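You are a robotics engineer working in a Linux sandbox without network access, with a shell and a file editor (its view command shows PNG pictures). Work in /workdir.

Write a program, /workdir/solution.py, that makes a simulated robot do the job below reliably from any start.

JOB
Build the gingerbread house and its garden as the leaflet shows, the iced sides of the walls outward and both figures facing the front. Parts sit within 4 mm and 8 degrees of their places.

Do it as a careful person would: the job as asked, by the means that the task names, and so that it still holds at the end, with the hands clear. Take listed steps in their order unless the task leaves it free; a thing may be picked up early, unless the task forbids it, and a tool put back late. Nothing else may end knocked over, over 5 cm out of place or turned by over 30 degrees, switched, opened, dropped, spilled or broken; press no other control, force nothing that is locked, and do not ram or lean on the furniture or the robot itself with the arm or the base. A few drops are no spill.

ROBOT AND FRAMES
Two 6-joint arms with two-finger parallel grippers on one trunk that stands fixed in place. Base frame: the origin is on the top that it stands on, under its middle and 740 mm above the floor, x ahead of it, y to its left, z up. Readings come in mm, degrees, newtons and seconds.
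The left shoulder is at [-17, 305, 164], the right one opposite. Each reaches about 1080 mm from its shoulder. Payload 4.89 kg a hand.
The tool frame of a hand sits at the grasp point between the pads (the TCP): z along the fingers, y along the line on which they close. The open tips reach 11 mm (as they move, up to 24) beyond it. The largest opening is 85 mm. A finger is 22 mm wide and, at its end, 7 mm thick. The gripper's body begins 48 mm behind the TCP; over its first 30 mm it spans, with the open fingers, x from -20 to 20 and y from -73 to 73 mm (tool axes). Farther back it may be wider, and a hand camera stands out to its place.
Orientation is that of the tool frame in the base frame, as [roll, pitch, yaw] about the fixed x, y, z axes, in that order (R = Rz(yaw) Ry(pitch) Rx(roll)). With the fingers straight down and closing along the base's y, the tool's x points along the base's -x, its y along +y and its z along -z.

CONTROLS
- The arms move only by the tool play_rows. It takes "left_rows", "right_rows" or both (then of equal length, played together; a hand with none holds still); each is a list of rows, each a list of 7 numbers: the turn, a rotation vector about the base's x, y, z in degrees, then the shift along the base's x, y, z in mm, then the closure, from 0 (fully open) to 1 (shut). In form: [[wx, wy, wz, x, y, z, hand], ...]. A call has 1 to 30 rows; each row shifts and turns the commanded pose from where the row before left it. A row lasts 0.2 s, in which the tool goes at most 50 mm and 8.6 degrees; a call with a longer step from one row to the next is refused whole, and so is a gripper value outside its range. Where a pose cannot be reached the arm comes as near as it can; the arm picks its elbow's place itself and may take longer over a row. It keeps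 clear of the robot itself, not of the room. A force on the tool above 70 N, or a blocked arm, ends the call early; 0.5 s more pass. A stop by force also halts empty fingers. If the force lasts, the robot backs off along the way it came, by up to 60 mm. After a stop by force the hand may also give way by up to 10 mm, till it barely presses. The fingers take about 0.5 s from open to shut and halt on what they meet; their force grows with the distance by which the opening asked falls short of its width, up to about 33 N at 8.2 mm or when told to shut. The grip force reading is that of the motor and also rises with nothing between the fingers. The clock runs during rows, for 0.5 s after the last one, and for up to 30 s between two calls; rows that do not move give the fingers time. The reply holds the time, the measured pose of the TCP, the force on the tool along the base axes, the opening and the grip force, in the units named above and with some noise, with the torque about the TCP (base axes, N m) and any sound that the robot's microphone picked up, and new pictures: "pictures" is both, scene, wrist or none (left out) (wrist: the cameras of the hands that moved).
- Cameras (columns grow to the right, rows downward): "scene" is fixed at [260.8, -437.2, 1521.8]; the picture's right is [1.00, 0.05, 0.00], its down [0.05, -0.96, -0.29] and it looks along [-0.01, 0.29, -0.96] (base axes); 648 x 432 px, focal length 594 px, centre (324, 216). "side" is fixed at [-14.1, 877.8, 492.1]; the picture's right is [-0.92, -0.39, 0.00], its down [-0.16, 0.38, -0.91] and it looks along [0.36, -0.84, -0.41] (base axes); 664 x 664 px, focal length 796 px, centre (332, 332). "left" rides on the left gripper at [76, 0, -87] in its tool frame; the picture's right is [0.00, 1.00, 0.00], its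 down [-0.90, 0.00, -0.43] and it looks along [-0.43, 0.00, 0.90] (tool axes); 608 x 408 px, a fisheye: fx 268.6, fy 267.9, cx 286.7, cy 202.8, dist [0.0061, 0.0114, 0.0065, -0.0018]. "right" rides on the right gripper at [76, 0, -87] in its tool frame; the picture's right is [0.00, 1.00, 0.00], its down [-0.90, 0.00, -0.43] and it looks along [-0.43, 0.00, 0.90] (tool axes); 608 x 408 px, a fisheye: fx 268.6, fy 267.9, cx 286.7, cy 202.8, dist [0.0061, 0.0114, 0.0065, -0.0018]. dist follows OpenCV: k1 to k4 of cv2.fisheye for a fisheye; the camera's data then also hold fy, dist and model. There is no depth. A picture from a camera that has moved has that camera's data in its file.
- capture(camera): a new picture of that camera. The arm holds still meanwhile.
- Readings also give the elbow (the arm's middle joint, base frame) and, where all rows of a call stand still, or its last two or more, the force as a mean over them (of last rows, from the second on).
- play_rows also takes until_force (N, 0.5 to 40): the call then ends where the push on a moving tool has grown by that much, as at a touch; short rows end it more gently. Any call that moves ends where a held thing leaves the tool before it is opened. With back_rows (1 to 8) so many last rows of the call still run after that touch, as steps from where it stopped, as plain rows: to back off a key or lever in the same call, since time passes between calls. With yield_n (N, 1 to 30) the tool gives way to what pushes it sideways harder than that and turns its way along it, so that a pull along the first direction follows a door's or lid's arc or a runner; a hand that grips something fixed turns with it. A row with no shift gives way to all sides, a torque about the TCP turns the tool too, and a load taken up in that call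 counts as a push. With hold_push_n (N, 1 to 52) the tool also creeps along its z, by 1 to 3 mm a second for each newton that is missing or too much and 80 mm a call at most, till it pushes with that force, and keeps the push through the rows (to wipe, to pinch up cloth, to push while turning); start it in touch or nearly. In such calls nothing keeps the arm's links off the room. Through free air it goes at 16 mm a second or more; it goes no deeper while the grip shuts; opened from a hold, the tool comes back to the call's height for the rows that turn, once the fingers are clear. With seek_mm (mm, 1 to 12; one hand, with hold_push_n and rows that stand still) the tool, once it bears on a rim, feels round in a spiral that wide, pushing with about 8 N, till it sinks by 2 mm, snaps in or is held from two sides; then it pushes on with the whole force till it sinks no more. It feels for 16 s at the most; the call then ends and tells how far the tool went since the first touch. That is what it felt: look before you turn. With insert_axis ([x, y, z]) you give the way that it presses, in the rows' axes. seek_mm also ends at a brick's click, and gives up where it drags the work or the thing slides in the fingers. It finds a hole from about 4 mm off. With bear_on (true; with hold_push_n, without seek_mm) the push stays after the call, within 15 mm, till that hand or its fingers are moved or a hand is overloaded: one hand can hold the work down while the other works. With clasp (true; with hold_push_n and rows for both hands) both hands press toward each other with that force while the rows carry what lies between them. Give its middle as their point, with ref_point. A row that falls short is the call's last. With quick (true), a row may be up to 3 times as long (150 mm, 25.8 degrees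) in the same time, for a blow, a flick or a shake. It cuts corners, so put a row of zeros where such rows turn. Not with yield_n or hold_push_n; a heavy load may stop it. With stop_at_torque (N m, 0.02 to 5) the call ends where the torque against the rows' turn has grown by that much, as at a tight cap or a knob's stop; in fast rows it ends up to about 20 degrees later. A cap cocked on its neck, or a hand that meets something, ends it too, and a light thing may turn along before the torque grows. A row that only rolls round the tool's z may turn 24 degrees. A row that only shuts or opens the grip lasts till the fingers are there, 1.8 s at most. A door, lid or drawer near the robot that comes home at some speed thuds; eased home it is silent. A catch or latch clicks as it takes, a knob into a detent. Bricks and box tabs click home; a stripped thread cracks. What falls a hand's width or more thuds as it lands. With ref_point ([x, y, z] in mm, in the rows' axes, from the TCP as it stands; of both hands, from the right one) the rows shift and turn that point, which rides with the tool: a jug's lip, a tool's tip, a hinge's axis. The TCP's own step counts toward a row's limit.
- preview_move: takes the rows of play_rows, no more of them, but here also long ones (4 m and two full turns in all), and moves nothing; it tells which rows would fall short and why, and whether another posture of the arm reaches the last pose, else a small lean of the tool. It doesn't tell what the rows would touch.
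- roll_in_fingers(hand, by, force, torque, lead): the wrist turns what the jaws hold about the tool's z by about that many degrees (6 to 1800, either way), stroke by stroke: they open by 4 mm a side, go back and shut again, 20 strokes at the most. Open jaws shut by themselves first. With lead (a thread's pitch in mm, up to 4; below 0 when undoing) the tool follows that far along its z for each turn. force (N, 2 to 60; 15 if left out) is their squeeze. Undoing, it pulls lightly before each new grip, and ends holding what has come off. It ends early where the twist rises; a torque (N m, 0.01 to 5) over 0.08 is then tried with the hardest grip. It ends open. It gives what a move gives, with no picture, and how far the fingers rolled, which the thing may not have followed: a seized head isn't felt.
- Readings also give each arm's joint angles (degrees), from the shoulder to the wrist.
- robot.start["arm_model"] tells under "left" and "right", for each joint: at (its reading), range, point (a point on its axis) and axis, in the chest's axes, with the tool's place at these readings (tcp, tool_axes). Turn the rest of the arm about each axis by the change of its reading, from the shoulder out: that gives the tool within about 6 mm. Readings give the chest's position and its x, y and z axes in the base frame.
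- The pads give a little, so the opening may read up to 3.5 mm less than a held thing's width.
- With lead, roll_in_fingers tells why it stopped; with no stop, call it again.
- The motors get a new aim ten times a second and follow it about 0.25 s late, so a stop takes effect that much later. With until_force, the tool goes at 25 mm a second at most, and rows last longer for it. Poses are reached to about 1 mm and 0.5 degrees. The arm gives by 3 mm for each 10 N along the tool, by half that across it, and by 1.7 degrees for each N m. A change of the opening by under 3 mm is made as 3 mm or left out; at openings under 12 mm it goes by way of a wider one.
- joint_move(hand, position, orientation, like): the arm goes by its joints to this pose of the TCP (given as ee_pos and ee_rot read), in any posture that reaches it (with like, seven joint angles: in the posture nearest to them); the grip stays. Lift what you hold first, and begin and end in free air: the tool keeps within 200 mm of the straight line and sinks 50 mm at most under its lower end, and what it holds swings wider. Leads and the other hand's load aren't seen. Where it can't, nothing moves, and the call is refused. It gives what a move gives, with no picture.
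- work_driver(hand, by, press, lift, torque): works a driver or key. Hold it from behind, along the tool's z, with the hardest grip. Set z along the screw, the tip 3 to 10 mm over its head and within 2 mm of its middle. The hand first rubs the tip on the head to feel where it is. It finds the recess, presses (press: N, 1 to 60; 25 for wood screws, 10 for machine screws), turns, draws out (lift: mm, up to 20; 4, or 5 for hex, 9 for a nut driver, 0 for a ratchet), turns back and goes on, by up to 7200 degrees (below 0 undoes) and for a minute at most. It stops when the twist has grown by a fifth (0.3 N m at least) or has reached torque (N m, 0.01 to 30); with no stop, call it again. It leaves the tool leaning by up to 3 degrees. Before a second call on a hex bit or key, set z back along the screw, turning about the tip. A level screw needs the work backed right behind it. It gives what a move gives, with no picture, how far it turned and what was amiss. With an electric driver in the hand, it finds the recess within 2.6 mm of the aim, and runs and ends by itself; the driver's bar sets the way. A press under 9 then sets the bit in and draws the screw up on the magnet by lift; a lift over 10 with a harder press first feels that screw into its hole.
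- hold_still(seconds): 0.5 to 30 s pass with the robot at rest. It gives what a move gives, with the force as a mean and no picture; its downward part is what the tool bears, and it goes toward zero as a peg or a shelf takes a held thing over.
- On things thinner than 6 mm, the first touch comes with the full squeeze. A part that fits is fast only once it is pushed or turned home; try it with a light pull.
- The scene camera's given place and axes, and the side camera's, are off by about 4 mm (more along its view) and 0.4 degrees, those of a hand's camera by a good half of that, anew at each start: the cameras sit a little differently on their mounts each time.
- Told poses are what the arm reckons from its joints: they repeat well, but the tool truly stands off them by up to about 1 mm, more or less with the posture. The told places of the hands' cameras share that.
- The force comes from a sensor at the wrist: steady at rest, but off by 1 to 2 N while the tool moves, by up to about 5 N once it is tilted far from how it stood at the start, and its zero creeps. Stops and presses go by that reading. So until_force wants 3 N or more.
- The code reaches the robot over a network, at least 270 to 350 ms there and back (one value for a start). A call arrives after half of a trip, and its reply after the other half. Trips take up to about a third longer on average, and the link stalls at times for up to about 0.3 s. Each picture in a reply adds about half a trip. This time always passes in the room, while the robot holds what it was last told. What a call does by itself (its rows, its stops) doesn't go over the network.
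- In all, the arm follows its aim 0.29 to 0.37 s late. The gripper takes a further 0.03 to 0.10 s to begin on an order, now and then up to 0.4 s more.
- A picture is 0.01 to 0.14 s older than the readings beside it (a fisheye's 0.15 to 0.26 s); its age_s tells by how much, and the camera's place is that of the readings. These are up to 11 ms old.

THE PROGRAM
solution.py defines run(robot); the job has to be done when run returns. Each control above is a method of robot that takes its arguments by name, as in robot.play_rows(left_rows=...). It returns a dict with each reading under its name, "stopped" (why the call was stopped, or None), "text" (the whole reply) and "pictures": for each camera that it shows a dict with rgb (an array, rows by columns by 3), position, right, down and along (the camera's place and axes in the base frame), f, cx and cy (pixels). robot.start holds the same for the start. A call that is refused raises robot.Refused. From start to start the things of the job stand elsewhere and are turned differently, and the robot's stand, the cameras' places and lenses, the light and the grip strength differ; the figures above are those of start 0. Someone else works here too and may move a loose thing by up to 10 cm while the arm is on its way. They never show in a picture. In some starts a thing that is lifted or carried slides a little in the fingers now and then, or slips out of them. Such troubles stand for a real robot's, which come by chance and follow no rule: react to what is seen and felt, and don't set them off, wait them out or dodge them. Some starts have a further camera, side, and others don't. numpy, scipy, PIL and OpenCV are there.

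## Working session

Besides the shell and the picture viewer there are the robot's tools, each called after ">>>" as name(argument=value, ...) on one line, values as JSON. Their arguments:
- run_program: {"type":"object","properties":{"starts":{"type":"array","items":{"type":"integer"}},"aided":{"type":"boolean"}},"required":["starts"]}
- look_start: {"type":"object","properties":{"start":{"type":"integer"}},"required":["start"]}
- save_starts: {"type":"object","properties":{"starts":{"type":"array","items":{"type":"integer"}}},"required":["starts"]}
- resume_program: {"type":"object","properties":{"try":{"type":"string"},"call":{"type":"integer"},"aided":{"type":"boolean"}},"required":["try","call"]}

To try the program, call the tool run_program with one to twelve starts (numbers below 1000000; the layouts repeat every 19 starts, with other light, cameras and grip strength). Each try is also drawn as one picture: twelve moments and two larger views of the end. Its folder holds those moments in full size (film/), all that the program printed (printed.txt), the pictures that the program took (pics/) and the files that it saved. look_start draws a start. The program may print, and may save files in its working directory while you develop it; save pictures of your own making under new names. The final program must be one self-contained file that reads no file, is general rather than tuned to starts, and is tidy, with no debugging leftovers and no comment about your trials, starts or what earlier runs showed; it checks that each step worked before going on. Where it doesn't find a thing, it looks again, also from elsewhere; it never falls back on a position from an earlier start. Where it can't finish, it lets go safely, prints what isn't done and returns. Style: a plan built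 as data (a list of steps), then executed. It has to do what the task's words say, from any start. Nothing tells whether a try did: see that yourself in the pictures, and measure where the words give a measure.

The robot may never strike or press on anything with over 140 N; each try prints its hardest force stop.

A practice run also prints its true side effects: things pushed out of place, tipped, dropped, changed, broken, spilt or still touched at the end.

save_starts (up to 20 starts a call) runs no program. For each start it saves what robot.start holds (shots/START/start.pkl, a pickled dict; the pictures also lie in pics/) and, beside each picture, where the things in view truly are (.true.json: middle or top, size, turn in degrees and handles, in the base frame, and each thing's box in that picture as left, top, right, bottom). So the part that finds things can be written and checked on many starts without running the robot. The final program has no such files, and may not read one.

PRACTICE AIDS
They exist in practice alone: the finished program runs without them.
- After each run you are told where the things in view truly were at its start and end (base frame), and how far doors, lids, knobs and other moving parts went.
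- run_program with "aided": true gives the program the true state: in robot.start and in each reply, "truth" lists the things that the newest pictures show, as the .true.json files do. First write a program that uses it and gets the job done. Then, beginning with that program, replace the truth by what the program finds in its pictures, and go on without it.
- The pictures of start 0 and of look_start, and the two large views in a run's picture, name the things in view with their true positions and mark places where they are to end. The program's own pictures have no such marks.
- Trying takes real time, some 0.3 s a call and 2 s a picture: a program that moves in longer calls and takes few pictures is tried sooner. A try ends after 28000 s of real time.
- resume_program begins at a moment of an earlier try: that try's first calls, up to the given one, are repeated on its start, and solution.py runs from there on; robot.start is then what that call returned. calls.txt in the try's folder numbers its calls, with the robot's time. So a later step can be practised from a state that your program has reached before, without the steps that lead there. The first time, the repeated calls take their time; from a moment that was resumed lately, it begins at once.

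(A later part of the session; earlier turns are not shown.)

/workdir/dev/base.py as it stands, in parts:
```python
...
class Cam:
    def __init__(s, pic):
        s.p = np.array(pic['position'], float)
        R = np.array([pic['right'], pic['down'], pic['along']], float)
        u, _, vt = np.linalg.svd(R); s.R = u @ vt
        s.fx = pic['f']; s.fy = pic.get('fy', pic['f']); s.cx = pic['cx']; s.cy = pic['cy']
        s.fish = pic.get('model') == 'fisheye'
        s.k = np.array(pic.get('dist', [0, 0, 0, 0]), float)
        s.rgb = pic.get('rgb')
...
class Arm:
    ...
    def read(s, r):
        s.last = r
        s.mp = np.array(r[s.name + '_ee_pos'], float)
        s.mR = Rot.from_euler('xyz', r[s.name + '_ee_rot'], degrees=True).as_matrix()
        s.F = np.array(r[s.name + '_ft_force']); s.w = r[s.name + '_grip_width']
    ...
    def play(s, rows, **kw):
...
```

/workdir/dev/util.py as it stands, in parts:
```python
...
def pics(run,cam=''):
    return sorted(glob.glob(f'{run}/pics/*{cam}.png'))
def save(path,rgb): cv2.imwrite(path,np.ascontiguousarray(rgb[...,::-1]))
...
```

View /workdir/tmp/a.png

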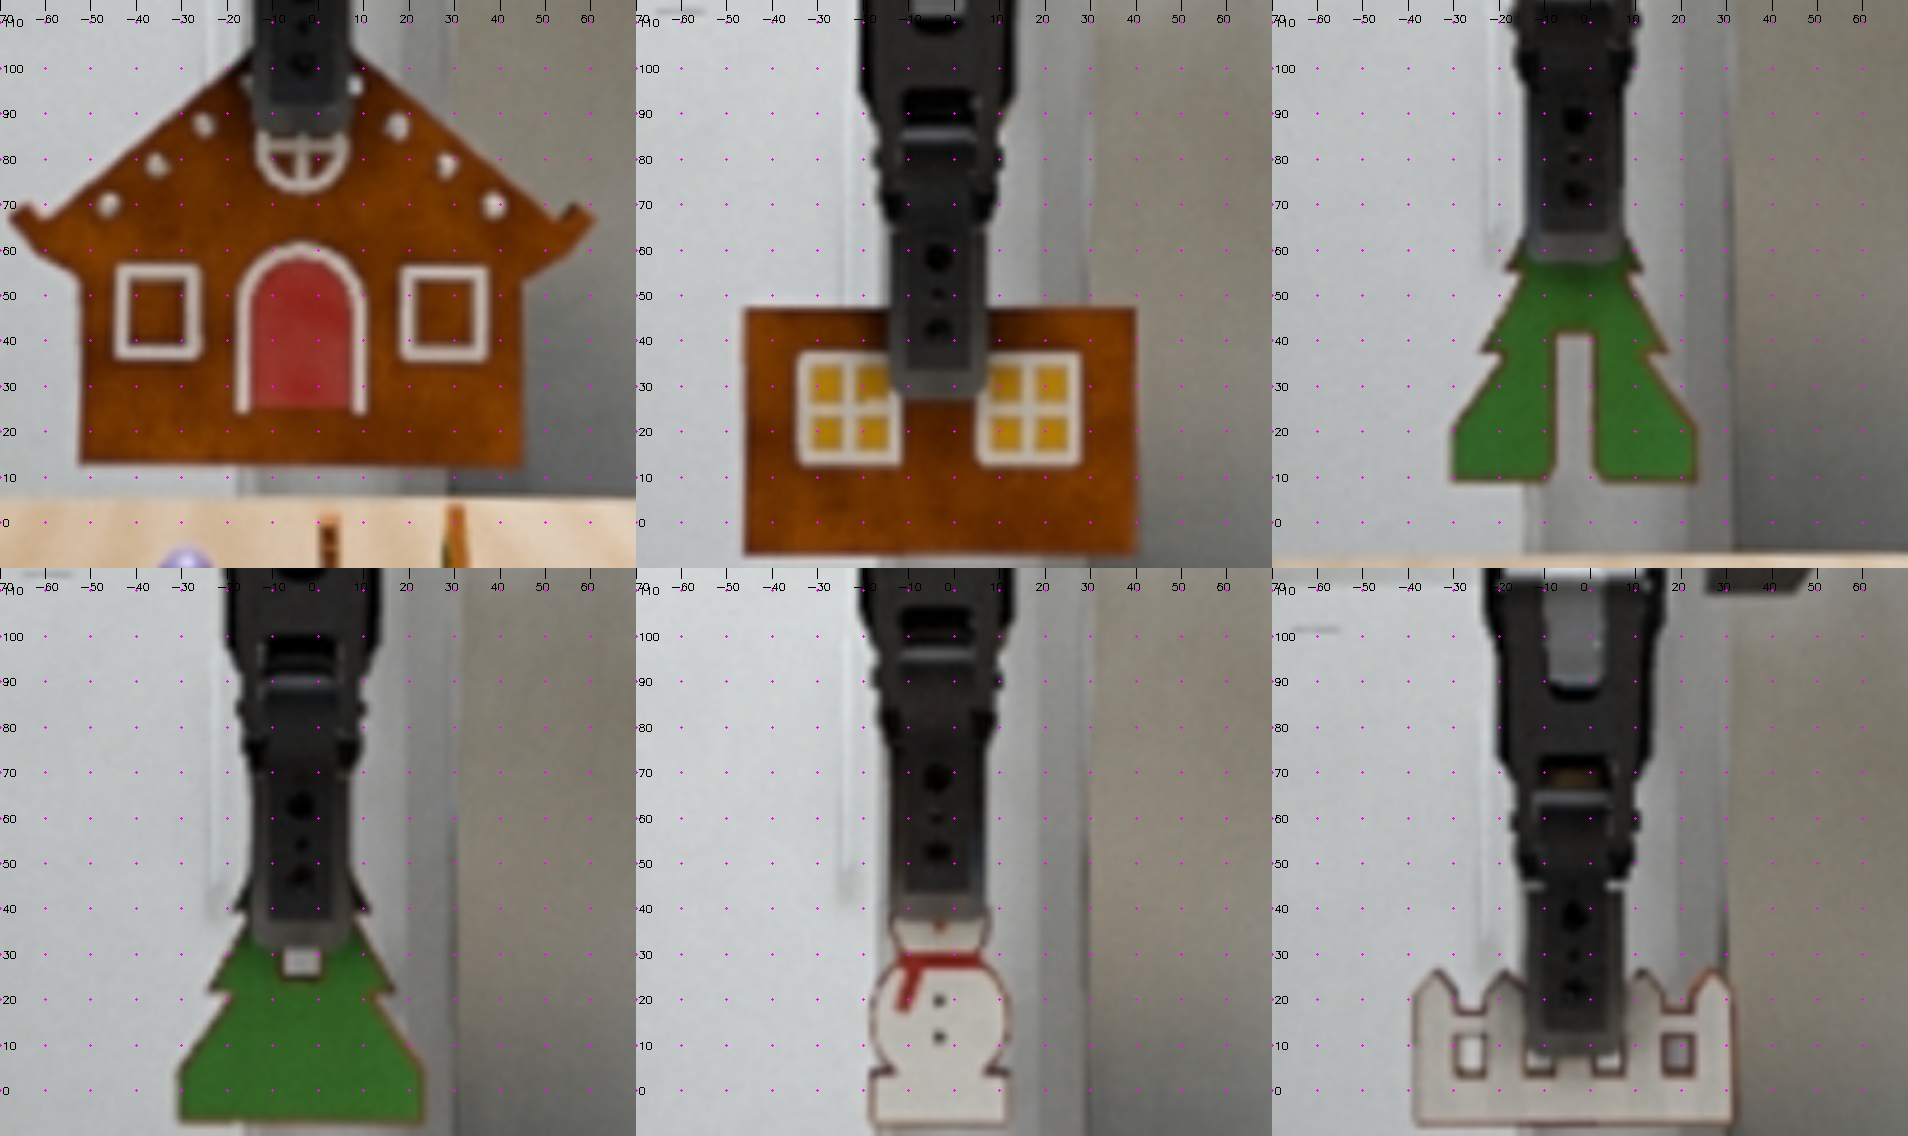

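View /workdir/tmp/b.png

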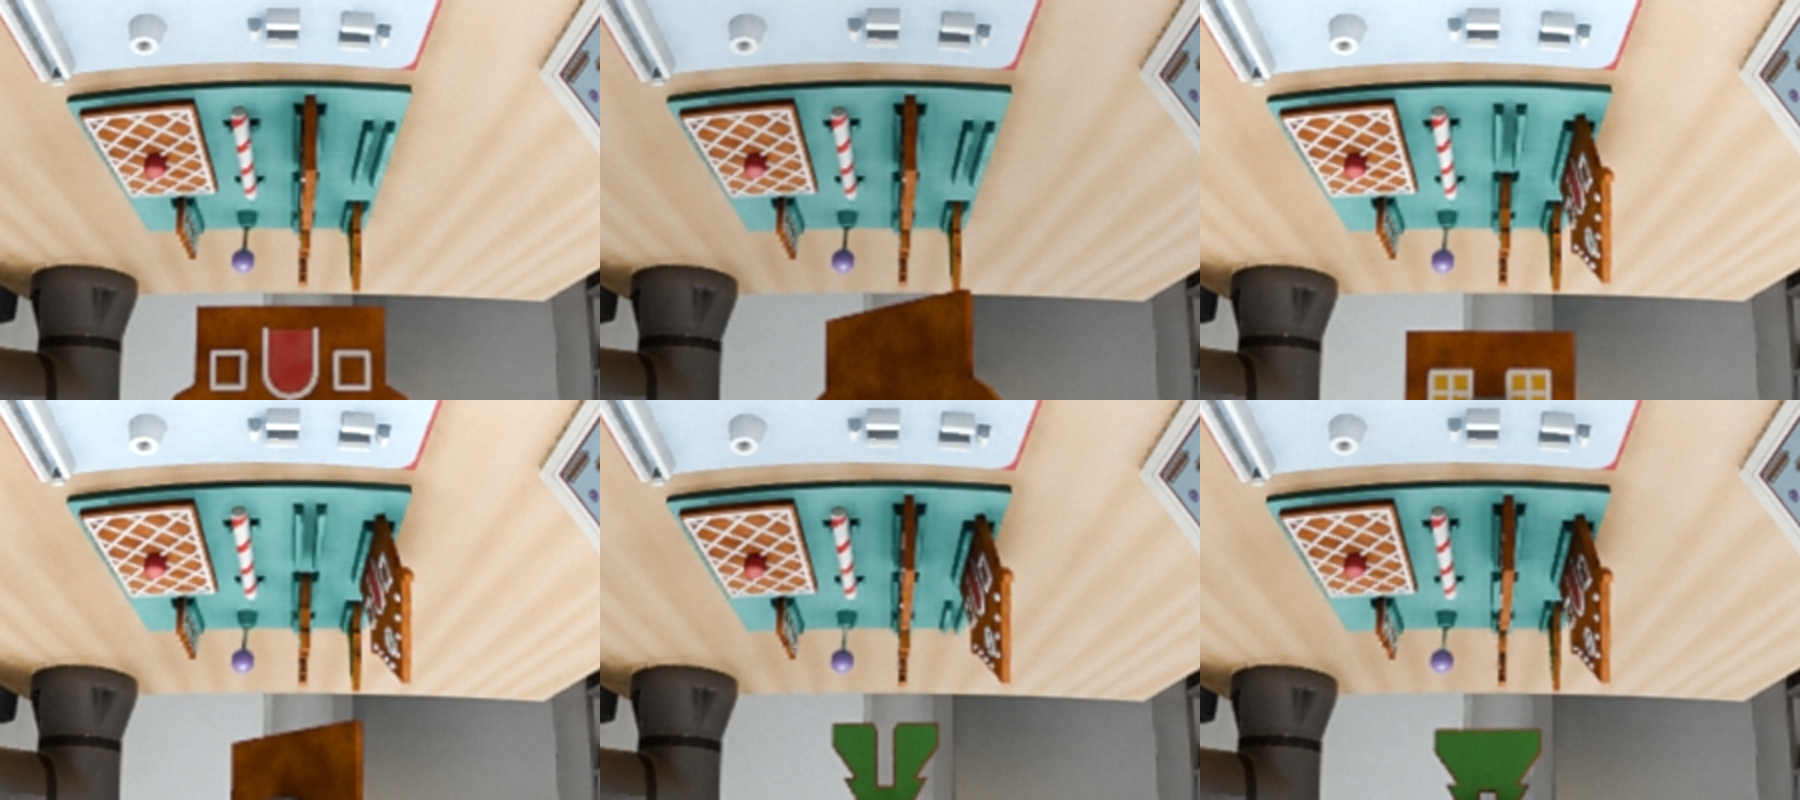

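```bash
mkdir -p /workdir/src; cd /workdir; cat > src/00_head.py <<'EOF'
import itertools
import math
from dataclasses import dataclass

import cv2
import numpy as np
from scipy.spatial import ConvexHull
from scipy.spatial.transform import Rotation

# ----------------------------------------------------------------------------
# Poses (4 x 4 matrices, mm and degrees)
# ----------------------------------------------------------------------------


def pose(x=0.0, y=0.0, z=0.0, roll=0.0, pitch=0.0, yaw=0.0):
    T = np.eye(4)
    T[:3, :3] = Rotation.from_euler("xyz", [roll, pitch, yaw], degrees=True).as_matrix()
    T[:3, 3] = x, y, z
    return T


def twisted(twist):
    """The pose of a shift and a rotation vector."""
    T = np.eye(4)
    T[:3, :3] = Rotation.from_rotvec(twist[3:], degrees=True).as_matrix()
    T[:3, 3] = twist[:3]
    return T


def twist_of(T):
    return np.r_[T[:3, 3], Rotation.from_matrix(T[:3, :3]).as_rotvec(degrees=True)]


def inv(T):
    out = np.eye(4)
    out[:3, :3] = T[:3, :3].T
    out[:3, 3] = -T[:3, :3].T @ T[:3, 3]
    return out


def apply(T, points):
    return np.asarray(points, float) @ T[:3, :3].T + T[:3, 3]


def shifted(T, shift):
    out = T.copy()
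    out[:3, 3] += shift
    return out


def norm(v):
    return np.linalg.norm(v, axis=-1)


def unit(v):
    v = np.asarray(v, float)
    return v / np.maximum(norm(v), 1e-9)[..., None]


def gap(A, B):
    """Distance and angle between two poses."""
    twist = twist_of(inv(A) @ B)
    return norm(twist[:3]), norm(twist[3:])


def heading(T):
    return math.degrees(math.atan2(T[1, 0], T[0, 0]))


UP = np.array([0.0, 0.0, 1.0])
FINGERS_DOWN = pose(pitch=180)


EOF
cat > src/10_solid.py <<'EOF'
# ----------------------------------------------------------------------------
# Shapes, made of coloured convex solids
# ----------------------------------------------------------------------------

WOOD = (222, 195, 165)
TEAL = (95, 178, 170)
BISCUIT = (185, 110, 35)
SNOW = (203, 214, 230)
ICING = (238, 235, 232)
RED = (205, 75, 80)
GREEN = (70, 135, 45)
YELLOW = (235, 190, 60)
ORANGE = (240, 155, 55)
PURPLE = (170, 140, 220)
BLACK = (45, 43, 43)
ROOM = (150, 155, 160)


class Solid:
    def __init__(self, points, colour):
        self.points = np.asarray(points, float)
        self.colour = np.array(colour, float)
        hull = ConvexHull(self.points)
        self.planes, face = np.unique(hull.equations.round(4) + 0.0, axis=0, return_inverse=True)
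        face = face.ravel()
        self.edges = np.array([
            [*np.delete(hull.simplices[i], k), face[i], face[j]]
            for i, around in enumerate(hull.neighbors) for k, j in enumerate(around)
            if i < j and face[i] != face[j]])
        self.low, self.high = self.points.min(0), self.points.max(0)


class Shape:
    def __init__(self, solids):
        self.solids = solids
        self.ends = np.concatenate([s.points[s.edges[:, :2]] for s in solids])
        self.sides = np.concatenate([s.planes[s.edges[:, 2:], :3] for s in solids])
        self.lows = np.array([s.low for s in solids])
        self.highs = np.array([s.high for s in solids])
        self.low, self.high = self.lows.min(0), self.highs.max(0)
        self.middle = (self.low + self.high) / 2

    def cast(self, origin, rays):
        """Depth, face normal and colour where each ray first meets the shape."""
        depth = np.full(len(rays), np.inf)
        normal, colour = np.zeros((len(rays), 3)), np.zeros((len(rays), 3))
        origin = np.broadcast_to(origin, rays.shape)
        slope = 1 / np.where(np.abs(rays) < 1e-9, 1e-9, rays)

        def crossing(index, low, high):
            a, b = (low - origin[index]) * slope[index], (high - origin[index]) * slope[index]
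            near, far = np.minimum(a, b).T, np.maximum(a, b).T
            leave = np.minimum(np.minimum(far[0], far[1]), far[2])
            return index[(np.maximum(np.maximum(near[0], near[1]), near[2]) <= leave) & (leave > 0)]

        inside = crossing(np.arange(len(rays)), self.low, self.high)
        for solid in self.solids if len(inside) else ():
            index = crossing(inside, solid.low, solid.high)
            if not len(index):
                continue
            rate = rays[index] @ solid.planes[:, :3].T
            rate[np.abs(rate) < 1e-9] = 1e-9
            t = -(origin[index] @ solid.planes[:, :3].T + solid.planes[:, 3]) / rate
            entries = np.where(rate < 0, t, -np.inf)
            enter = entries.max(1)
            hit = (enter < np.where(rate > 0, t, np.inf).min(1)) & (enter > 0) & (enter < depth[index])
            depth[index[hit]] = enter[hit]
            normal[index[hit]] = solid.planes[entries.argmax(1)[hit], :3]
            colour[index[hit]] = solid.colour
        return depth, normal, colour


def block(xs, ys, zs, colour):
    return Solid(list(itertools.product(xs, ys, zs)), colour)


def slab(outline, ys, colour):
    """An outline in x and z, drawn out along y."""
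    return Solid([(x, y, z) for x, z in outline for y in ys], colour)


def layer(outline, zs, colour):
    """An outline in x and y, drawn out along z."""
    return Solid([(x, y, z) for x, y in outline for z in zs], colour)


def lathe(profile, colour, at=np.eye(4), sides=16):
    """A profile of (radius, z) pairs, turned about z."""
    turn = np.arange(sides) * 2 * np.pi / sides
    return Solid(apply(at, [(r * np.cos(a), r * np.sin(a), z) for r, z in profile for a in turn]), colour)


def arc(x, y, radius, first, last, count=7):
    return [(x + radius * np.cos(a), y + radius * np.sin(a)) for a in np.radians(np.linspace(first, last, count))]


def mirrored(outline):
    return [(-x, z) for x, z in outline]


def symmetric(outline):
    return list(outline) + mirrored(outline)


EOF
cat > src/30_vision.py <<'EOF'
# ----------------------------------------------------------------------------
# Vision: the shapes are drawn as a camera should see them and fitted to its edges
# ----------------------------------------------------------------------------


class Body:
    """A shape at a pose, which is given in its parent: another body, a hand's name, or none."""

    def __init__(self, name, shape, local=None, parent=None):
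        self.name, self.shape, self.local, self.parent = name, shape, local, parent

    def world(self, tools=None):
        if self.parent is None:
            return self.local
        if isinstance(self.parent, str):
            return tools[self.parent] @ self.local
        return self.parent.world(tools) @ self.local


class View:
    """A picture, with the poses of the tools and the robot's own bodies at that moment."""

    def __init__(self, picture, mount, tools, robot_bodies):
        self.rgb = np.asarray(picture["rgb"], np.float32)
        self.focal = np.array([picture["f"], picture.get("fy", picture["f"])])
        self.centre = np.array([picture["cx"], picture["cy"]])
        self.fisheye = picture.get("model") == "fisheye"
        self.distortion = np.r_[np.asarray(picture.get("dist", np.zeros(4)))[::-1], 1.0]
        u, _, vt = np.linalg.svd(np.array([picture["right"], picture["down"], picture["along"]]).T)
        self.told = np.eye(4)
        self.told[:3, :3], self.told[:3, 3] = u @ vt, picture["position"]
        self.mount, self.tools, self.robot_bodies = mount, tools, robot_bodies

    @property
    def camera(self):
        return self.told @ self.mount.local

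    def project(self, points):
        q = apply(inv(self.camera), points)
        if self.fisheye:
            radius = np.maximum(norm(q[..., :2]), 1e-9)
            angle = np.minimum(np.arctan2(radius, q[..., 2]), 1.5)
            scale = angle * np.polyval(self.distortion, angle ** 2) / radius
        else:
            scale = 1 / np.maximum(q[..., 2], 1.0)
        return self.centre + self.focal * q[..., :2] * scale[..., None]

    def rays(self, pixels):
        q = (np.asarray(pixels, float) - self.centre) / self.focal
        radius = np.maximum(norm(q), 1e-9)
        angle = np.arctan(radius)
        for _ in range(6 if self.fisheye else 0):
            angle = radius / np.polyval(self.distortion, angle ** 2)
        rays = np.concatenate([q * (np.sin(angle) / radius)[..., None], np.cos(angle)[..., None]], -1)
        return rays @ self.camera[:3, :3].T

    def shows(self, pixels, border=3):
        height, width = self.rgb.shape[:2]
        inside = np.all((pixels > border) & (pixels < np.array([width, height]) - 1 - border), axis=-1)
        return inside & (norm((pixels - self.centre) / self.focal) < 1.1) if self.fisheye else inside

    def colours(self, pixels):
        """The picture at a two-dimensional array of pixel positions."""
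        pixels = pixels.astype(np.float32)
        return cv2.remap(self.rgb, pixels[..., 0], pixels[..., 1], cv2.INTER_LINEAR, borderMode=cv2.BORDER_REPLICATE)

    def draw(self, bodies, pixels):
        """Expected colour, depth and body (its index, -1 for the table) at these pixels."""
        rays, origin = self.rays(pixels).reshape(-1, 3), self.camera[:3, 3]
        depth = np.where(rays[:, 2] < -0.1, origin[2] / np.maximum(-rays[:, 2], 0.1), 1e4)
        colour = np.where(depth[:, None] < 1e4, WOOD, ROOM).astype(float)
        owner = np.full(len(rays), -1)
        for number, body in enumerate([*bodies, *self.robot_bodies]):
            T = body.world(self.tools)
            d, normal, c = body.shape.cast(apply(inv(T), origin), rays @ T[:3, :3])
            nearer = d < depth
            depth[nearer], owner[nearer] = d[nearer], number
            colour[nearer] = c[nearer] * np.clip(0.68 + 0.34 * normal[nearer] @ T[2, :3], 0.5, 1.0)[:, None]
        size = pixels.shape[:-1]
        return colour.reshape(*size, 3), depth.reshape(size), owner.reshape(size)


OPPONENT = np.array([[0.13, 0.13, 0.13], [1.0, -1.0, 0.0], [0.0, 1.0, -1.0]]).T
HALF_PIXELS = np.arange(-5, 6) * 0.5
WINDOW = np.exp(-0.5 * (HALF_PIXELS / 1.5) ** 2)


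class Edges:
    """Points on those edges of a body that should show in a view, each with its expected colour step."""

    def __init__(self, view, body, bodies, spacing=4.0):
        self.view, self.body = view, body
        shape, T = body.shape, body.world(view.tools)
        eye = apply(inv(T), view.camera[:3, 3])
        facing = np.einsum("esk,ek->es", shape.sides, eye - shape.ends[:, 0]) > 0
        sharp = np.einsum("ek,ek->e", shape.sides[:, 0], shape.sides[:, 1]) < 0.9
        chosen = np.flatnonzero((facing[:, 0] != facing[:, 1]) | (facing.all(1) & sharp))
        ends = view.project(apply(T, shape.ends[chosen]))
        counts = np.floor(np.minimum(norm(ends[:, 1] - ends[:, 0]), 600) / spacing + 0.6).astype(int)
        self.edge = np.repeat(chosen, counts)
        self.fraction = np.concatenate([[], *((np.arange(n) + 0.5) / max(n, 1) for n in counts)])
        span = shape.ends[self.edge, 1] - shape.ends[self.edge, 0]
        self.points, self.tangents = shape.ends[self.edge, 0] + self.fraction[:, None] * span, unit(span)
        self.keep(view.shows(self.locate()[0]))

        _, depth, _ = view.draw(bodies, self.locate()[0])
        self.keep(depth > norm(self.points - eye) - 1.0)
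        pixels, normals = self.locate()
        across = np.arange(-6, 7) * 0.5 + 0.25
        colour, _, _ = view.draw(bodies, pixels[:, None] + across[:-1, None] * normals[:, None])
        steps = np.diff(colour @ OPPONENT, axis=1) / (colour.mean((1, 2))[:, None, None] + 25)
        own = norm(steps[:, 5])
        blur = np.exp(-0.5 * ((HALF_PIXELS[:, None] - HALF_PIXELS) / 0.7) ** 2)
        pattern = np.einsum("ij,njc->nic", blur / blur[5].sum(), steps) * WINDOW[:, None]
        strength = np.sqrt((pattern ** 2).sum((1, 2)))
        good = (own > 0.05) & (strength > 0.018)
        self.keep(good)
        self.pattern, self.strength = (pattern / np.maximum(strength, 1e-9)[:, None, None])[good], strength[good]
        self.targets = self.normals = self.weights = None

    def keep(self, mask):
        self.points, self.tangents = self.points[mask], self.tangents[mask]
        self.edge, self.fraction = self.edge[mask], self.fraction[mask]

    def locate(self):
        T = self.body.world(self.view.tools)
        pixels = self.view.project(apply(T, self.points))
        along = unit(self.view.project(apply(T, self.points + 0.2 * self.tangents)) - pixels)
        return pixels, along[:, ::-1] * [-1, 1]

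    def match(self, reach):
        """Looks across each edge, up to reach pixels, for the expected colour step."""
        pixels, normals = self.locate()
        self.targets, self.normals, self.weights = pixels, normals, np.zeros(len(pixels))
        if not len(pixels):
            return
        half = int(round(2 * reach)) + 1
        across = np.arange(-half - 6, half + 6) * 0.5 + 0.25
        line = pixels[:, None] + across[:, None] * normals[:, None]
        along = normals[:, None, ::-1] * [1, -1]
        colour = sum(self.view.colours(line + k * along) for k in (-1, 0, 1)) / 3
        slide = np.lib.stride_tricks.sliding_window_view
        steps = slide(np.diff(colour @ OPPONENT, axis=1), 11, axis=1) * WINDOW
        steps = steps / (slide(colour.mean(2), 12, axis=1).mean(2) + 25)[..., None, None]
        response = np.einsum("nsck,nkc->ns", steps, self.pattern)
        likeness = response / np.sqrt((steps ** 2).sum((2, 3)) + 1e-5)
        contrast = np.minimum(response / self.strength[:, None], 1.0)
        offsets = np.arange(-half, half + 1) * 0.5
        peak = np.zeros(response.shape, bool)
        peak[:, 1:-1] = (response[:, 1:-1] >= response[:, :-2]) & (response[:, 1:-1] > response[:, 2:])
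        quality = np.where(peak & (contrast > 0.2) & (likeness > 0.5), np.sqrt(np.abs(contrast)) * likeness ** 2, 0)
        best = np.clip((quality * np.exp(-0.5 * (offsets / reach) ** 2)).argmax(1), 1, 2 * half - 1)
        rows = np.arange(len(best))
        before, at, after = (response[rows, best + k] for k in (-1, 0, 1))
        fine = np.clip(0.5 * (before - after) / np.minimum(before - 2 * at + after, -1e-9), -0.5, 0.5)
        self.targets = pixels + (offsets[best] + 0.5 * fine)[:, None] * normals
        self.weights = quality[rows, best] * np.minimum(self.strength / 0.05, 1.0)

    def misses(self):
        return ((self.locate()[0] - self.targets) * self.normals).sum(1)

    def slopes(self):
        """How the misses change with a twist of the body and with one of the camera."""
        T = self.body.world(self.view.tools)
        points = apply(T, self.points)
        here = self.view.project(points)
        gradient = np.stack([((self.view.project(points + 0.1 * axis) - here) * self.normals).sum(1) / 0.1
                             for axis in np.eye(3)], axis=1)
        result = []
        for frame, sign in ((T, 1), (self.view.camera, -1)):
            g = sign * gradient @ frame[:3, :3]
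            result.append(np.c_[g, np.radians(np.cross(apply(inv(frame), points), g))])
        return result

    def agreement(self):
        """The weight of the points that lie on a matching edge, and that of all."""
        worth = np.minimum(self.strength / 0.05, 1.0)
        return (worth * (self.weights > 0) * np.exp(-0.5 * (self.misses() / 0.9) ** 2)).sum(), worth.sum()


def fit(views, bodies, play, fixed=(), reaches=(7, 4, 2.5, 1.5), spacing=4.0):
    """Moves the bodies (and camera mounts) in `play` till their edges lie on those of the pictures.

    `play` gives, for each, how far it may be off in each of its own six directions. The edges of `fixed`
    bodies count too. Returns the share of the expected edges that was found."""
    start = {body: body.local for body in play}
    column = {body: slice(6 * i, 6 * i + 6) for i, body in enumerate(play)}
    spread = np.maximum(np.concatenate(list(play.values())), 1e-4)
    groups = []
    for stage, reach in enumerate(reaches):
        if stage in (0, len(reaches) - 2):
            groups = [Edges(view, body, bodies, spacing) for view in views
                      for body in [*play, *fixed] if body.shape is not None
                      if body in bodies or body in view.robot_bodies]
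        for edges in groups:
            edges.match(reach)
        slopes = [edges.slopes() for edges in groups]
        for scale in (0.6 * reach, 0.35 * reach, 0.25 * reach):
            away = np.concatenate([twist_of(inv(start[body]) @ body.local) for body in play])
            normal, pull = np.diag(spread ** -2.0), -away / spread ** 2
            for edges, (of_body, of_camera) in zip(groups, slopes):
                J = np.zeros((len(of_body), len(spread)))
                if edges.body in play:
                    J[:, column[edges.body]] = of_body
                if edges.view.mount in play:
                    J[:, column[edges.view.mount]] = of_camera
                misses = edges.misses()
                weights = edges.weights / (1 + (misses / scale) ** 2) ** 2
                normal += J.T @ (J * weights[:, None])
                pull -= J.T @ (weights * misses)
            change = np.linalg.solve(normal, pull)
            for body in play:
                body.local = body.local @ twisted(change[column[body]])
    found, expected = np.sum([(0, 0), *(edges.agreement() for edges in groups)], axis=0)
    return found / (expected + 3)


EOF
cat > dev/lib.py <<'EOF'
import sys, json, glob, pickle, os, time
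for f in sorted(glob.glob('/workdir/src/*.py')):
    exec(compile(open(f).read(), f, 'exec'))
def loadpic(path):
    d=json.load(open(path[:-4]+'.json')); d['rgb']=cv2.imread(path)[...,::-1].copy(); return d
def pics(run,cam=''):
    return sorted(glob.glob(f'{run}/pics/*{cam}.png'))
def save(path,rgb): cv2.imwrite(path,np.ascontiguousarray(np.clip(rgb,0,255).astype(np.uint8)[...,::-1]))
def grid(ims,n):
    h=max(i.shape[0] for i in ims); w=max(i.shape[1] for i in ims)
    ims=[np.pad(i,((0,h-i.shape[0]),(0,w-i.shape[1]),(0,0))) for i in ims]
    while len(ims)%n: ims.append(np.zeros_like(ims[0]))
    return np.vstack([np.hstack(ims[i:i+n]) for i in range(0,len(ims),n)])
def rect(view,T,x0,x1,y0,y1,res,step=10,plane='xy'):
    u,v=np.meshgrid(np.arange(x0,x1,res),np.arange(y1,y0,-res))
    P=np.stack([u,v,0*u],-1) if plane=='xy' else np.stack([u,0*u,v],-1)
    px=view.project(apply(T,P)).astype(np.float32)
    im=np.clip(cv2.remap(view.rgb,px[...,0],px[...,1],cv2.INTER_CUBIC),0,255).astype(np.uint8)
    if step:
        for x in range(int(np.ceil(x0/step))*step,int(x1),step):
            a=int(round((x-x0)/res)); cv2.putText(im,str(x),(a-10,12),0,0.33,(0,0,0),1)
            for y in range(int(np.floor(y1/step))*step,int(y0),-step): cv2.circle(im,(a,int(round((y1-y)/res))),1,(255,0,255),-1)
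        for y in range(int(np.floor(y1/step))*step,int(y0),-step): cv2.putText(im,str(y),(2,int((y1-y)/res)+4),0,0.33,(0,0,0),1)
    return im
def overlay(view,bodies,show,k=3,crop=True,spacing=3.0,pad=15):
    im=np.clip(cv2.resize(view.rgb,None,fx=k,fy=k,interpolation=cv2.INTER_CUBIC),0,255).astype(np.uint8); allp=[]
    for b in show:
        e=Edges(view,b,bodies,spacing); e.match(1.5); px,_=e.locate(); allp.append(px)
        for p,w,m in zip(px,e.weights,e.misses()):
            q=((p+0.5)*k-0.5)*16
            cv2.circle(im,(int(q[0]),int(q[1])),16,(0,200,0) if w>0 and abs(m)<0.6 else (255,255,0) if w>0 else (255,0,255),-1,cv2.LINE_AA,4)
    allp=np.concatenate(allp)
    if crop and len(allp):
        lo=np.maximum(allp.min(0)-pad,0).astype(int)*k; hi=(allp.max(0)+pad).astype(int)*k; im=im[lo[1]:hi[1],lo[0]:hi[0]]
    return im
def render(view,bodies,s=1):
    h,w=view.rgb.shape[:2]; px=np.stack(np.meshgrid(np.arange(0,w,s),np.arange(0,h,s)),-1).astype(float)
    return view.draw(bodies,px)[0]
def show6(T): 
    return np.r_[T[:3,3],Rotation.from_matrix(T[:3,:3]).as_euler('xyz',degrees=True)].round(2)
np.set_printoptions(suppress=True,linewidth=200)
EOF
cat > dev/boardfit.py <<'EOF'
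exec(open('/workdir/dev/lib.py').read())
PB=dict(W=143.,D=108.,zt=11.,zr=21.,g=4.,w=6.,ci=1.8,co=1.3,hc=3.5,yf=-17.,yb=80.,xw=47.5,lgo=50.,lgi=35.,yw0=1.,yw1=64.,xs=51.,
  xt=107.,yt=49.,t0=9.5,t1=25.5,ts=28.5,xm=-35.,lm=15.5,sm=16.5,xn=41.,ln=15.5,sn=16.,ym=-61.,xf=95.,ye=-92.,lf=35.,sf=36.5,xl=107.,yl=-38.,zl=26.,r0=9.,r1=7.,rim=2.5,rc=10.,st=3.5,zi=0.6)
def board_solids(p):
    globals().update({'_'+k:v for k,v in p.items()})
    def rail(T,a,b,g=None):
        g=_g if g is None else g
        prof=[(g,_zt),(g,_zr-_hc),(g+_ci,_zr),(g+_w-_co,_zr),(g+_w,_zt)]
        return Solid(apply(T,[(x,y,z) for y,z in prof for x in (a,b)]),ICING)
    def pair(T,a,b): return [rail(T,a,b),rail(T@pose(yaw=180),-b,-a)]
    def stops(T,s): return [rail(T@pose(yaw=k),-_st,_st,s) for k in (90,-90)]
    S=[block((-_W,_W),(-_D,_D),(0,_zt-_zi),RED)]
    a,b=_W-_rim-_rc,_D-_rim-_rc
    S.append(layer(arc(a,b,_rc,0,90)+arc(-a,b,_rc,90,180)+arc(-a,-b,_rc,180,270)+arc(a,-b,_rc,270,360),(_zt-_zi,_zt),SNOW))
    for T in (pose(0,_yf),pose(0,_yb,yaw=180)):
        S+=[rail(T,-_lgi,_lgi),rail(T@pose(yaw=180),-_lgo,_lgo)]+stops(T,_xs)
    for s in (-1,1):
        S+=pair(pose(s*_xw,0,yaw=90),_yw0,_yw1)
        T=pose(s*_xt,_yt,yaw=90); S+=pair(T,_t0,_t1)+pair(T,-_t1,-_t0)+stops(T,_ts)
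        T=pose(s*_xf,_ye); S+=pair(T,-_lf,_lf)+stops(T,_sf)
        S.append(lathe([(_r0,_zt),(_r1,_zl)],ICING,pose(s*_xl,_yl)))
    S+=pair(pose(_xm,_ym),-_lm,_lm)+stops(pose(_xm,_ym),_sm)+pair(pose(_xn,_ym),-_ln,_ln)+stops(pose(_xn,_ym),_sn)
    return S
def shape_fit(P,make,items,bodies,names,reach=2.0,iters=3,extra=None):
    # items: (view, body); linear least squares over shape parameters and the twists in extra
    extra=extra or {}
    for it in range(iters):
        S=make(P); shape=Shape(S)
        for v,b in items: b.shape=shape
        D=[]
        for n in names:
            S2=make({**P,n:P[n]+0.01})
            D.append((np.concatenate([t.points[s.edges[:,:2]] for s,t in zip(S,S2)])-shape.ends)/0.01)
        D=np.array(D); col={b:len(names)+6*i for i,b in enumerate(extra)}; N=len(names)+6*len(extra)
        Js=[];rs=[];ws=[]
        for v,b in items:
            e=Edges(v,b,bodies(v,b),3.0); e.match(reach); jb,jc=e.slopes()
            d=D[:,e.edge,0]*(1-e.fraction[:,None])+D[:,e.edge,1]*e.fraction[:,None]
            J=np.zeros((len(jb),N)); J[:,:len(names)]=np.einsum('pnk,nk->np',d,jb[:,:3])
            if b in col: J[:,col[b]:col[b]+6]=jb
            if v.mount in col: J[:,col[v.mount]:col[v.mount]+6]=jc
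            Js.append(J);rs.append(e.misses());ws.append(e.weights)
        J=np.concatenate(Js);r=np.concatenate(rs);w=np.concatenate(ws); x=np.zeros(N)
        sp=np.maximum(np.concatenate([np.ones(len(names))*1.0,*extra.values()]),1e-4)
        for sc in (1.5,1,0.7,0.7):
            ww=w/(1+((r+J@x)/sc)**2)**2
            x=np.linalg.solve(J.T@(J*ww[:,None])+np.diag(sp**-2.),-J.T@(ww*r))
        for i,n in enumerate(names): P[n]+=x[i]
        for b in extra: b.local=b.local@twisted(x[col[b]:col[b]+6])
        print('it',it,len(r),(w>0).mean().round(2),np.median(np.abs((r+J@x)[w>0])).round(3))
    shape=Shape(make(P))
    for v,b in items: b.shape=shape
if __name__=='__main__':
    run='runs/003_start17'; log=json.load(open(run+'/log.json')); P=pics(run)[4:]
    M={h:Body(h,None,np.eye(4)) for h in ('left','right')}
    V=[View(loadpic(P[i]),M[log[i]['cam']],{},[]) for i in range(10)]
    board=Body('board',Shape(board_solids(PB)),pose(305,150,0,yaw=-92))
    t=time.time()
    ms=[3,3,3,.3,.3,.3]
    print(fit(V,[board],{board:[1,1,0,0,0,1],M['left']:ms,M['right']:ms},reaches=(10,7,4,2.5)),time.time()-t)
    shape_fit(PB,board_solids,[(v,board) for v in V],lambda v,b:[board],list(PB),2.5,6,{board:[1,1,0,0,0,1],M['left']:ms,M['right']:ms})
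    print(show6(board.local),[show6(m.local) for m in M.values()]); print({k:round(float(v),2) for k,v in PB.items()})
    pickle.dump((PB,board.local,{h:m.local for h,m in M.items()}),open('tmp/cal17.pkl','wb'))
    save('tmp/a.png',grid([overlay(V[i],[board],[board]) for i in (1,8)],2))
EOF
python3 dev/boardfit.py
```

```text
0.43312439903395444 7.328289747238159
it 0 28237 0.77 0.48
it 1 27476 0.91 0.427
it 2 24890 0.92 0.368
it 3 29032 0.92 0.405
it 4 25924 0.91 0.389
it 5 25056 0.91 0.389
[305.4  150.     0.     0.    -0.   -93.82] [array([ 6.64, -2.44, -1.88, -0.78, -0.99,  1.3 ]), array([ 4.26, -0.12,  3.23, -0.26, -0.78,  1.95])]
{'W': 145.21, 'D': 110.17, 'zt': 11.45, 'zr': 20.06, 'g': 3.78, 'w': 6.98, 'ci': -0.12, 'co': 1.76, 'hc': 1.24, 'yf': -12.56, 'yb': 84.84, 'xw': 46.73, 'lgo': 50.09, 'lgi': 34.02, 'yw0': 4.29, 'yw1': 68.15, 'xs': 50.94, 'xt': 108.55, 'yt': 52.36, 't0': 10.33, 't1': 25.89, 'ts': 28.84, 'xm': -34.14, 'lm': 16.02, 'sm': 16.76, 'xn': 40.28, 'ln': 15.96, 'sn': 16.7, 'ym': -58.25, 'xf': 96.38, 'ye': -90.32, 'lf': 36.04, 'sf': 36.67, 'xl': 108.5, 'yl': -34.01, 'zl': 24.72, 'r0': 10.01, 'r1': 7.15, 'rim': 4.03, 'rc': 12.81, 'st': 3.31, 'zi': 3.52}
```

View /workdir/tmp/a.png

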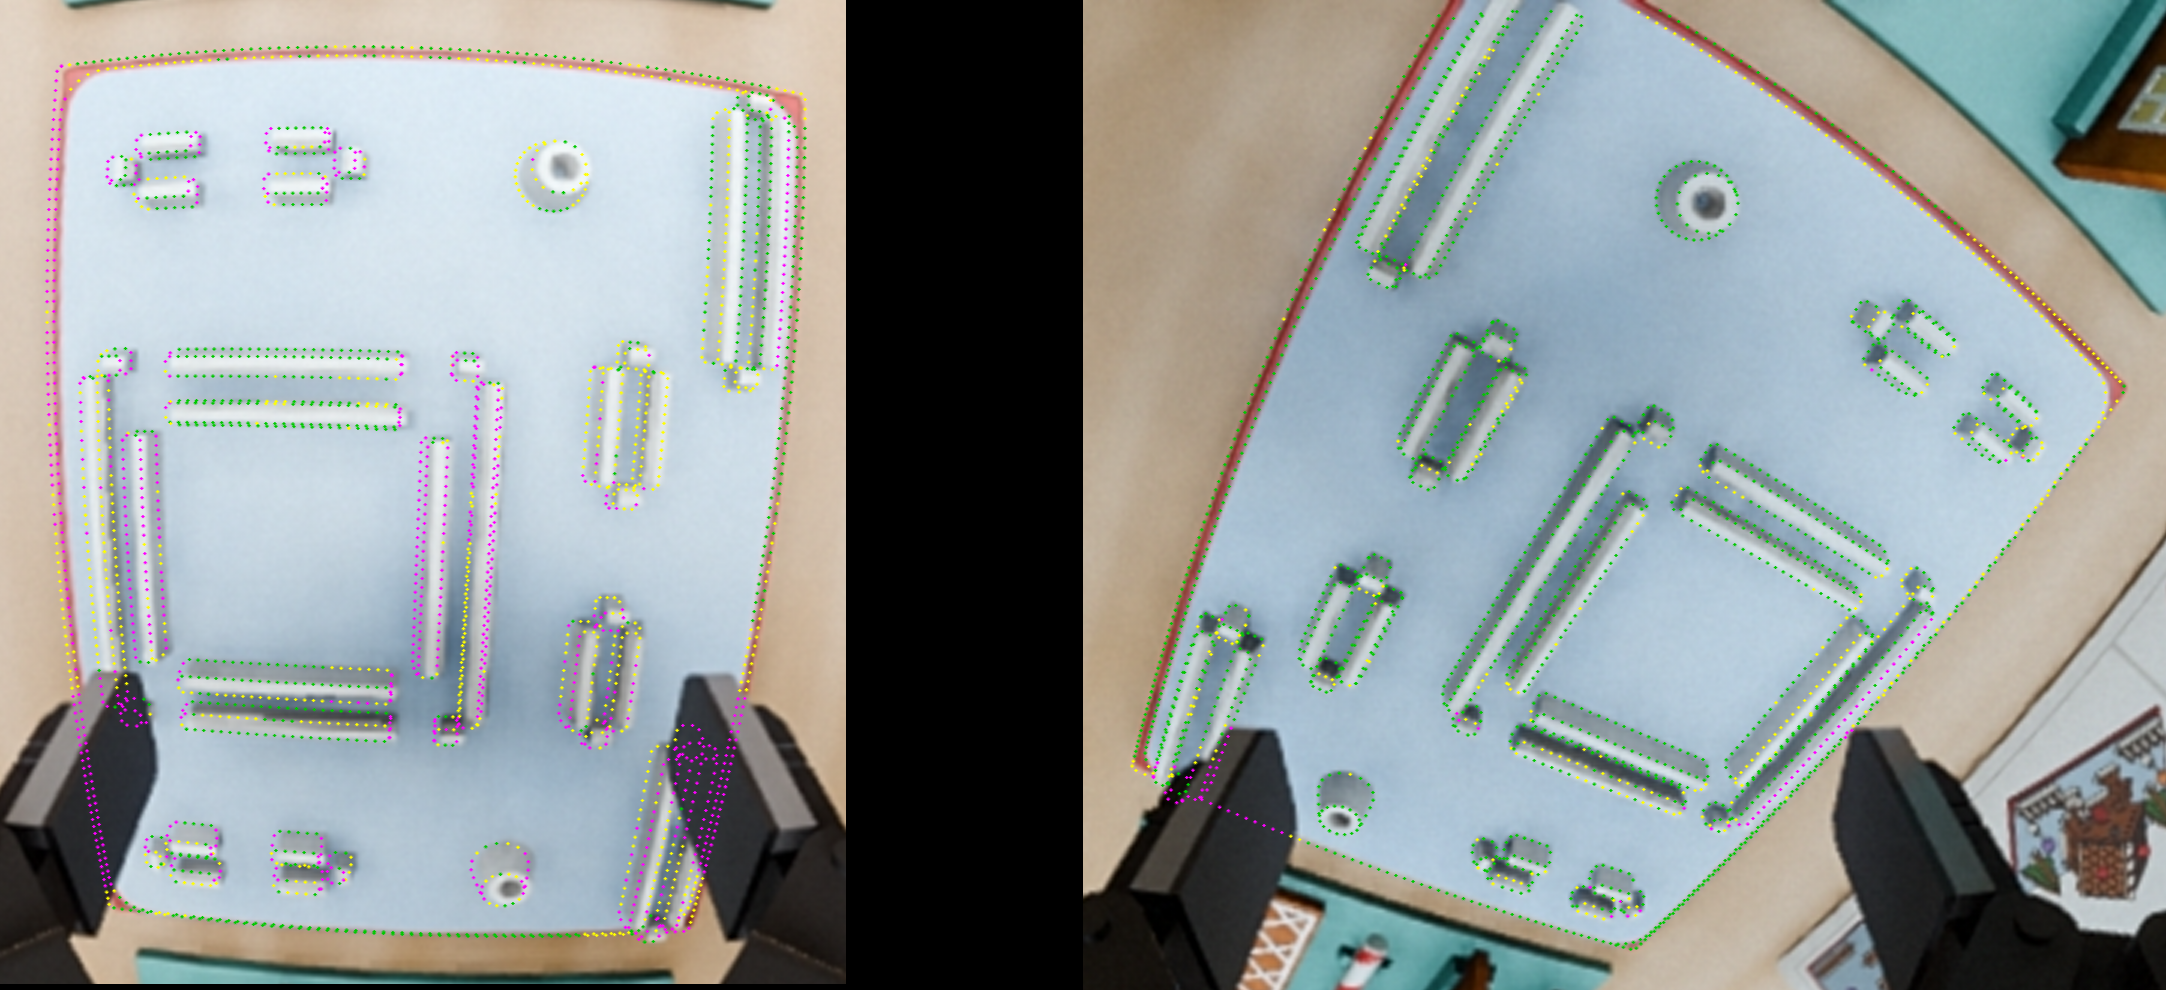

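```bash
cd /workdir; cat > dev/t2.py <<'EOF'
__name__='x'
exec(open('/workdir/dev/boardfit.py').read())
PB.update({'W': 145., 'D': 110., 'zt': 10., 'zr': 20., 'g': 4, 'w': 7, 'ci': 1.5, 'co': 1.76, 'hc': 3, 'yf': -12.56, 'yb': 84.84, 'xw': 46.73, 'lgo': 50.09, 'lgi': 34.02, 'yw0': 4.29, 'yw1': 68.15, 'xs': 50.94, 'xt': 108.55, 'yt': 52.36, 't0': 10.33, 't1': 25.89, 'ts': 28.84, 'xm': -34.14, 'lm': 16.02, 'sm': 16.76, 'xn': 40.28, 'ln': 15.96, 'sn': 16.7, 'ym': -58.25, 'xf': 96.38, 'ye': -90.32, 'lf': 36.04, 'sf': 36.67, 'xl': 108.5, 'yl': -34.01, 'zl': 24.72, 'r0': 10.01, 'r1': 7.15, 'rim': 3, 'rc': 12.81, 'st': 3.31, 'zi': 0.6})
run='runs/003_start17'; log=json.load(open(run+'/log.json')); P=pics(run)[4:]
V=[View(loadpic(P[i]),Body('m',None,np.eye(4)),{},[]) for i in range(10)]
board=Body('board',Shape(board_solids(PB)),pose(305,150,0,yaw=-92))
V2=[View(loadpic(p),Body('m',None,np.eye(4)),{},[]) for p in pics('runs/002_start2','left')[13:19]]
board2=Body('board',board.shape,pose(255,100,0,yaw=-90))
items=[(v,board) for v in V]+[(v,board2) for v in V2]
for v,b in items:
    s=fit([v],[b],{v.mount:[5,5,5,1,1,1]},fixed=[b],reaches=(12,8,5,3,2))
    print(round(s,2),show6(v.mount.local))
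names=[n for n in PB if n not in ('W','D')]
shape_fit(PB,board_solids,items,lambda v,b:[b],names,2.0,5,{v.mount:[3,3,3,1,1,1] for v,b in items})
for v,b in items: print(show6(v.mount.local))
print({k:round(float(v),2) for k,v in PB.items()})
pickle.dump(PB,open('tmp/PB.pkl','wb'))
save('tmp/a.png',grid([overlay(v,[b],[b],4,spacing=5)[:900,:1000] for v,b in (items[8],items[13])],2))
EOF
python3 dev/t2.py
```

```text
0.72 [ 1.96  2.48 -2.68  0.28  0.18 -0.02]
0.73 [ 1.74  0.56 -2.18 -0.01 -0.14 -0.23]
0.7 [ 2.25  0.19 -2.36  0.18  0.13  0.09]
0.76 [ 1.85 -0.85 -2.22 -0.18  0.12 -0.03]
0.76 [ 1.93 -0.89 -2.77  0.1  -0.05  0.  ]
0.73 [ 1.42  1.6   3.16  0.3  -0.12  0.26]
0.73 [ 3.12  0.51  4.07  0.04 -0.28  0.11]
0.73 [ 1.18  1.45  4.29  0.2  -0.11  0.35]
0.77 [ 2.04  0.43  3.84  0.07 -0.38  0.15]
0.76 [ 2.77  0.24  4.14 -0.06 -0.16  0.17]
0.78 [-0.29  0.2  -2.18  0.26 -0.    0.01]
0.68 [-0.67 -0.46 -0.95  0.3   0.1   0.03]
0.54 [-0.84 -0.12 -1.    0.45  0.09 -0.02]
0.82 [-0.61 -0.14 -0.97  0.19 -0.06 -0.  ]
0.82 [-0.4  -0.58 -1.65  0.12  0.13 -0.  ]
0.57 [-0.18 -0.42 -0.9   0.25  0.07  0.05]
it 0 47406 0.87 0.228
it 1 40811 0.91 0.17
it 2 47429 0.92 0.197
it 3 42967 0.92 0.19
it 4 41499 0.92 0.193
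[ 2.69 -0.47 -2.53 -0.37  0.03 -0.06]
[ 1.68 -0.02 -2.21 -0.23 -0.08 -0.15]
[ 2.61 -0.88 -2.51 -0.16  0.01 -0.02]
[ 2.54 -1.9  -1.79 -0.53 -0.03 -0.14]
[ 1.87 -1.78 -2.9  -0.24 -0.05 -0.05]
[ 1.55 -0.99  3.46 -0.27 -0.14  0.27]
[ 2.88 -0.32  3.87 -0.25 -0.18  0.22]
[ 1.49  0.41  4.18 -0.12 -0.23  0.26]
[ 0.54 -0.7   4.26 -0.28 -0.03  0.27]
[ 2.89 -0.13  4.19 -0.28 -0.17  0.19]
[-0.23  0.09 -1.77  0.31 -0.03 -0.  ]
[-0.56 -0.6  -1.57  0.34  0.06 -0.  ]
[-1.04 -1.11 -1.16  0.24  0.2   0.03]
[-0.98 -0.26 -1.08  0.3   0.08  0.02]
[-0.26 -0.71 -1.37  0.25 -0.05 -0.01]
[-0.44 -1.01 -1.08  0.15  0.02  0.02]
{'W': 145.0, 'D': 110.0, 'zt': 10.71, 'zr': 19.93, 'g': 3.91, 'w': 6.79, 'ci': -0.2, 'co': 1.72, 'hc': 0.35, 'yf': -12.63, 'yb': 84.65, 'xw': 46.65, 'lgo': 50.02, 'lgi': 33.97, 'yw0': 4.09, 'yw1': 67.92, 'xs': 50.98, 'xt': 108.33, 'yt': 52.06, 't0': 10.26, 't1': 25.93, 'ts': 28.89, 'xm': -34.1, 'lm': 15.94, 'sm': 16.82, 'xn': 40.17, 'ln': 15.9, 'sn': 16.8, 'ym': -58.28, 'xf': 96.33, 'ye': -90.32, 'lf': 36.05, 'sf': 36.88, 'xl': 108.27, 'yl': -34.19, 'zl': 24.5, 'r0': 9.96, 'r1': 7.16, 'rim': 3.92, 'rc': 12.07, 'st': 3.31, 'zi': 3.43}
```

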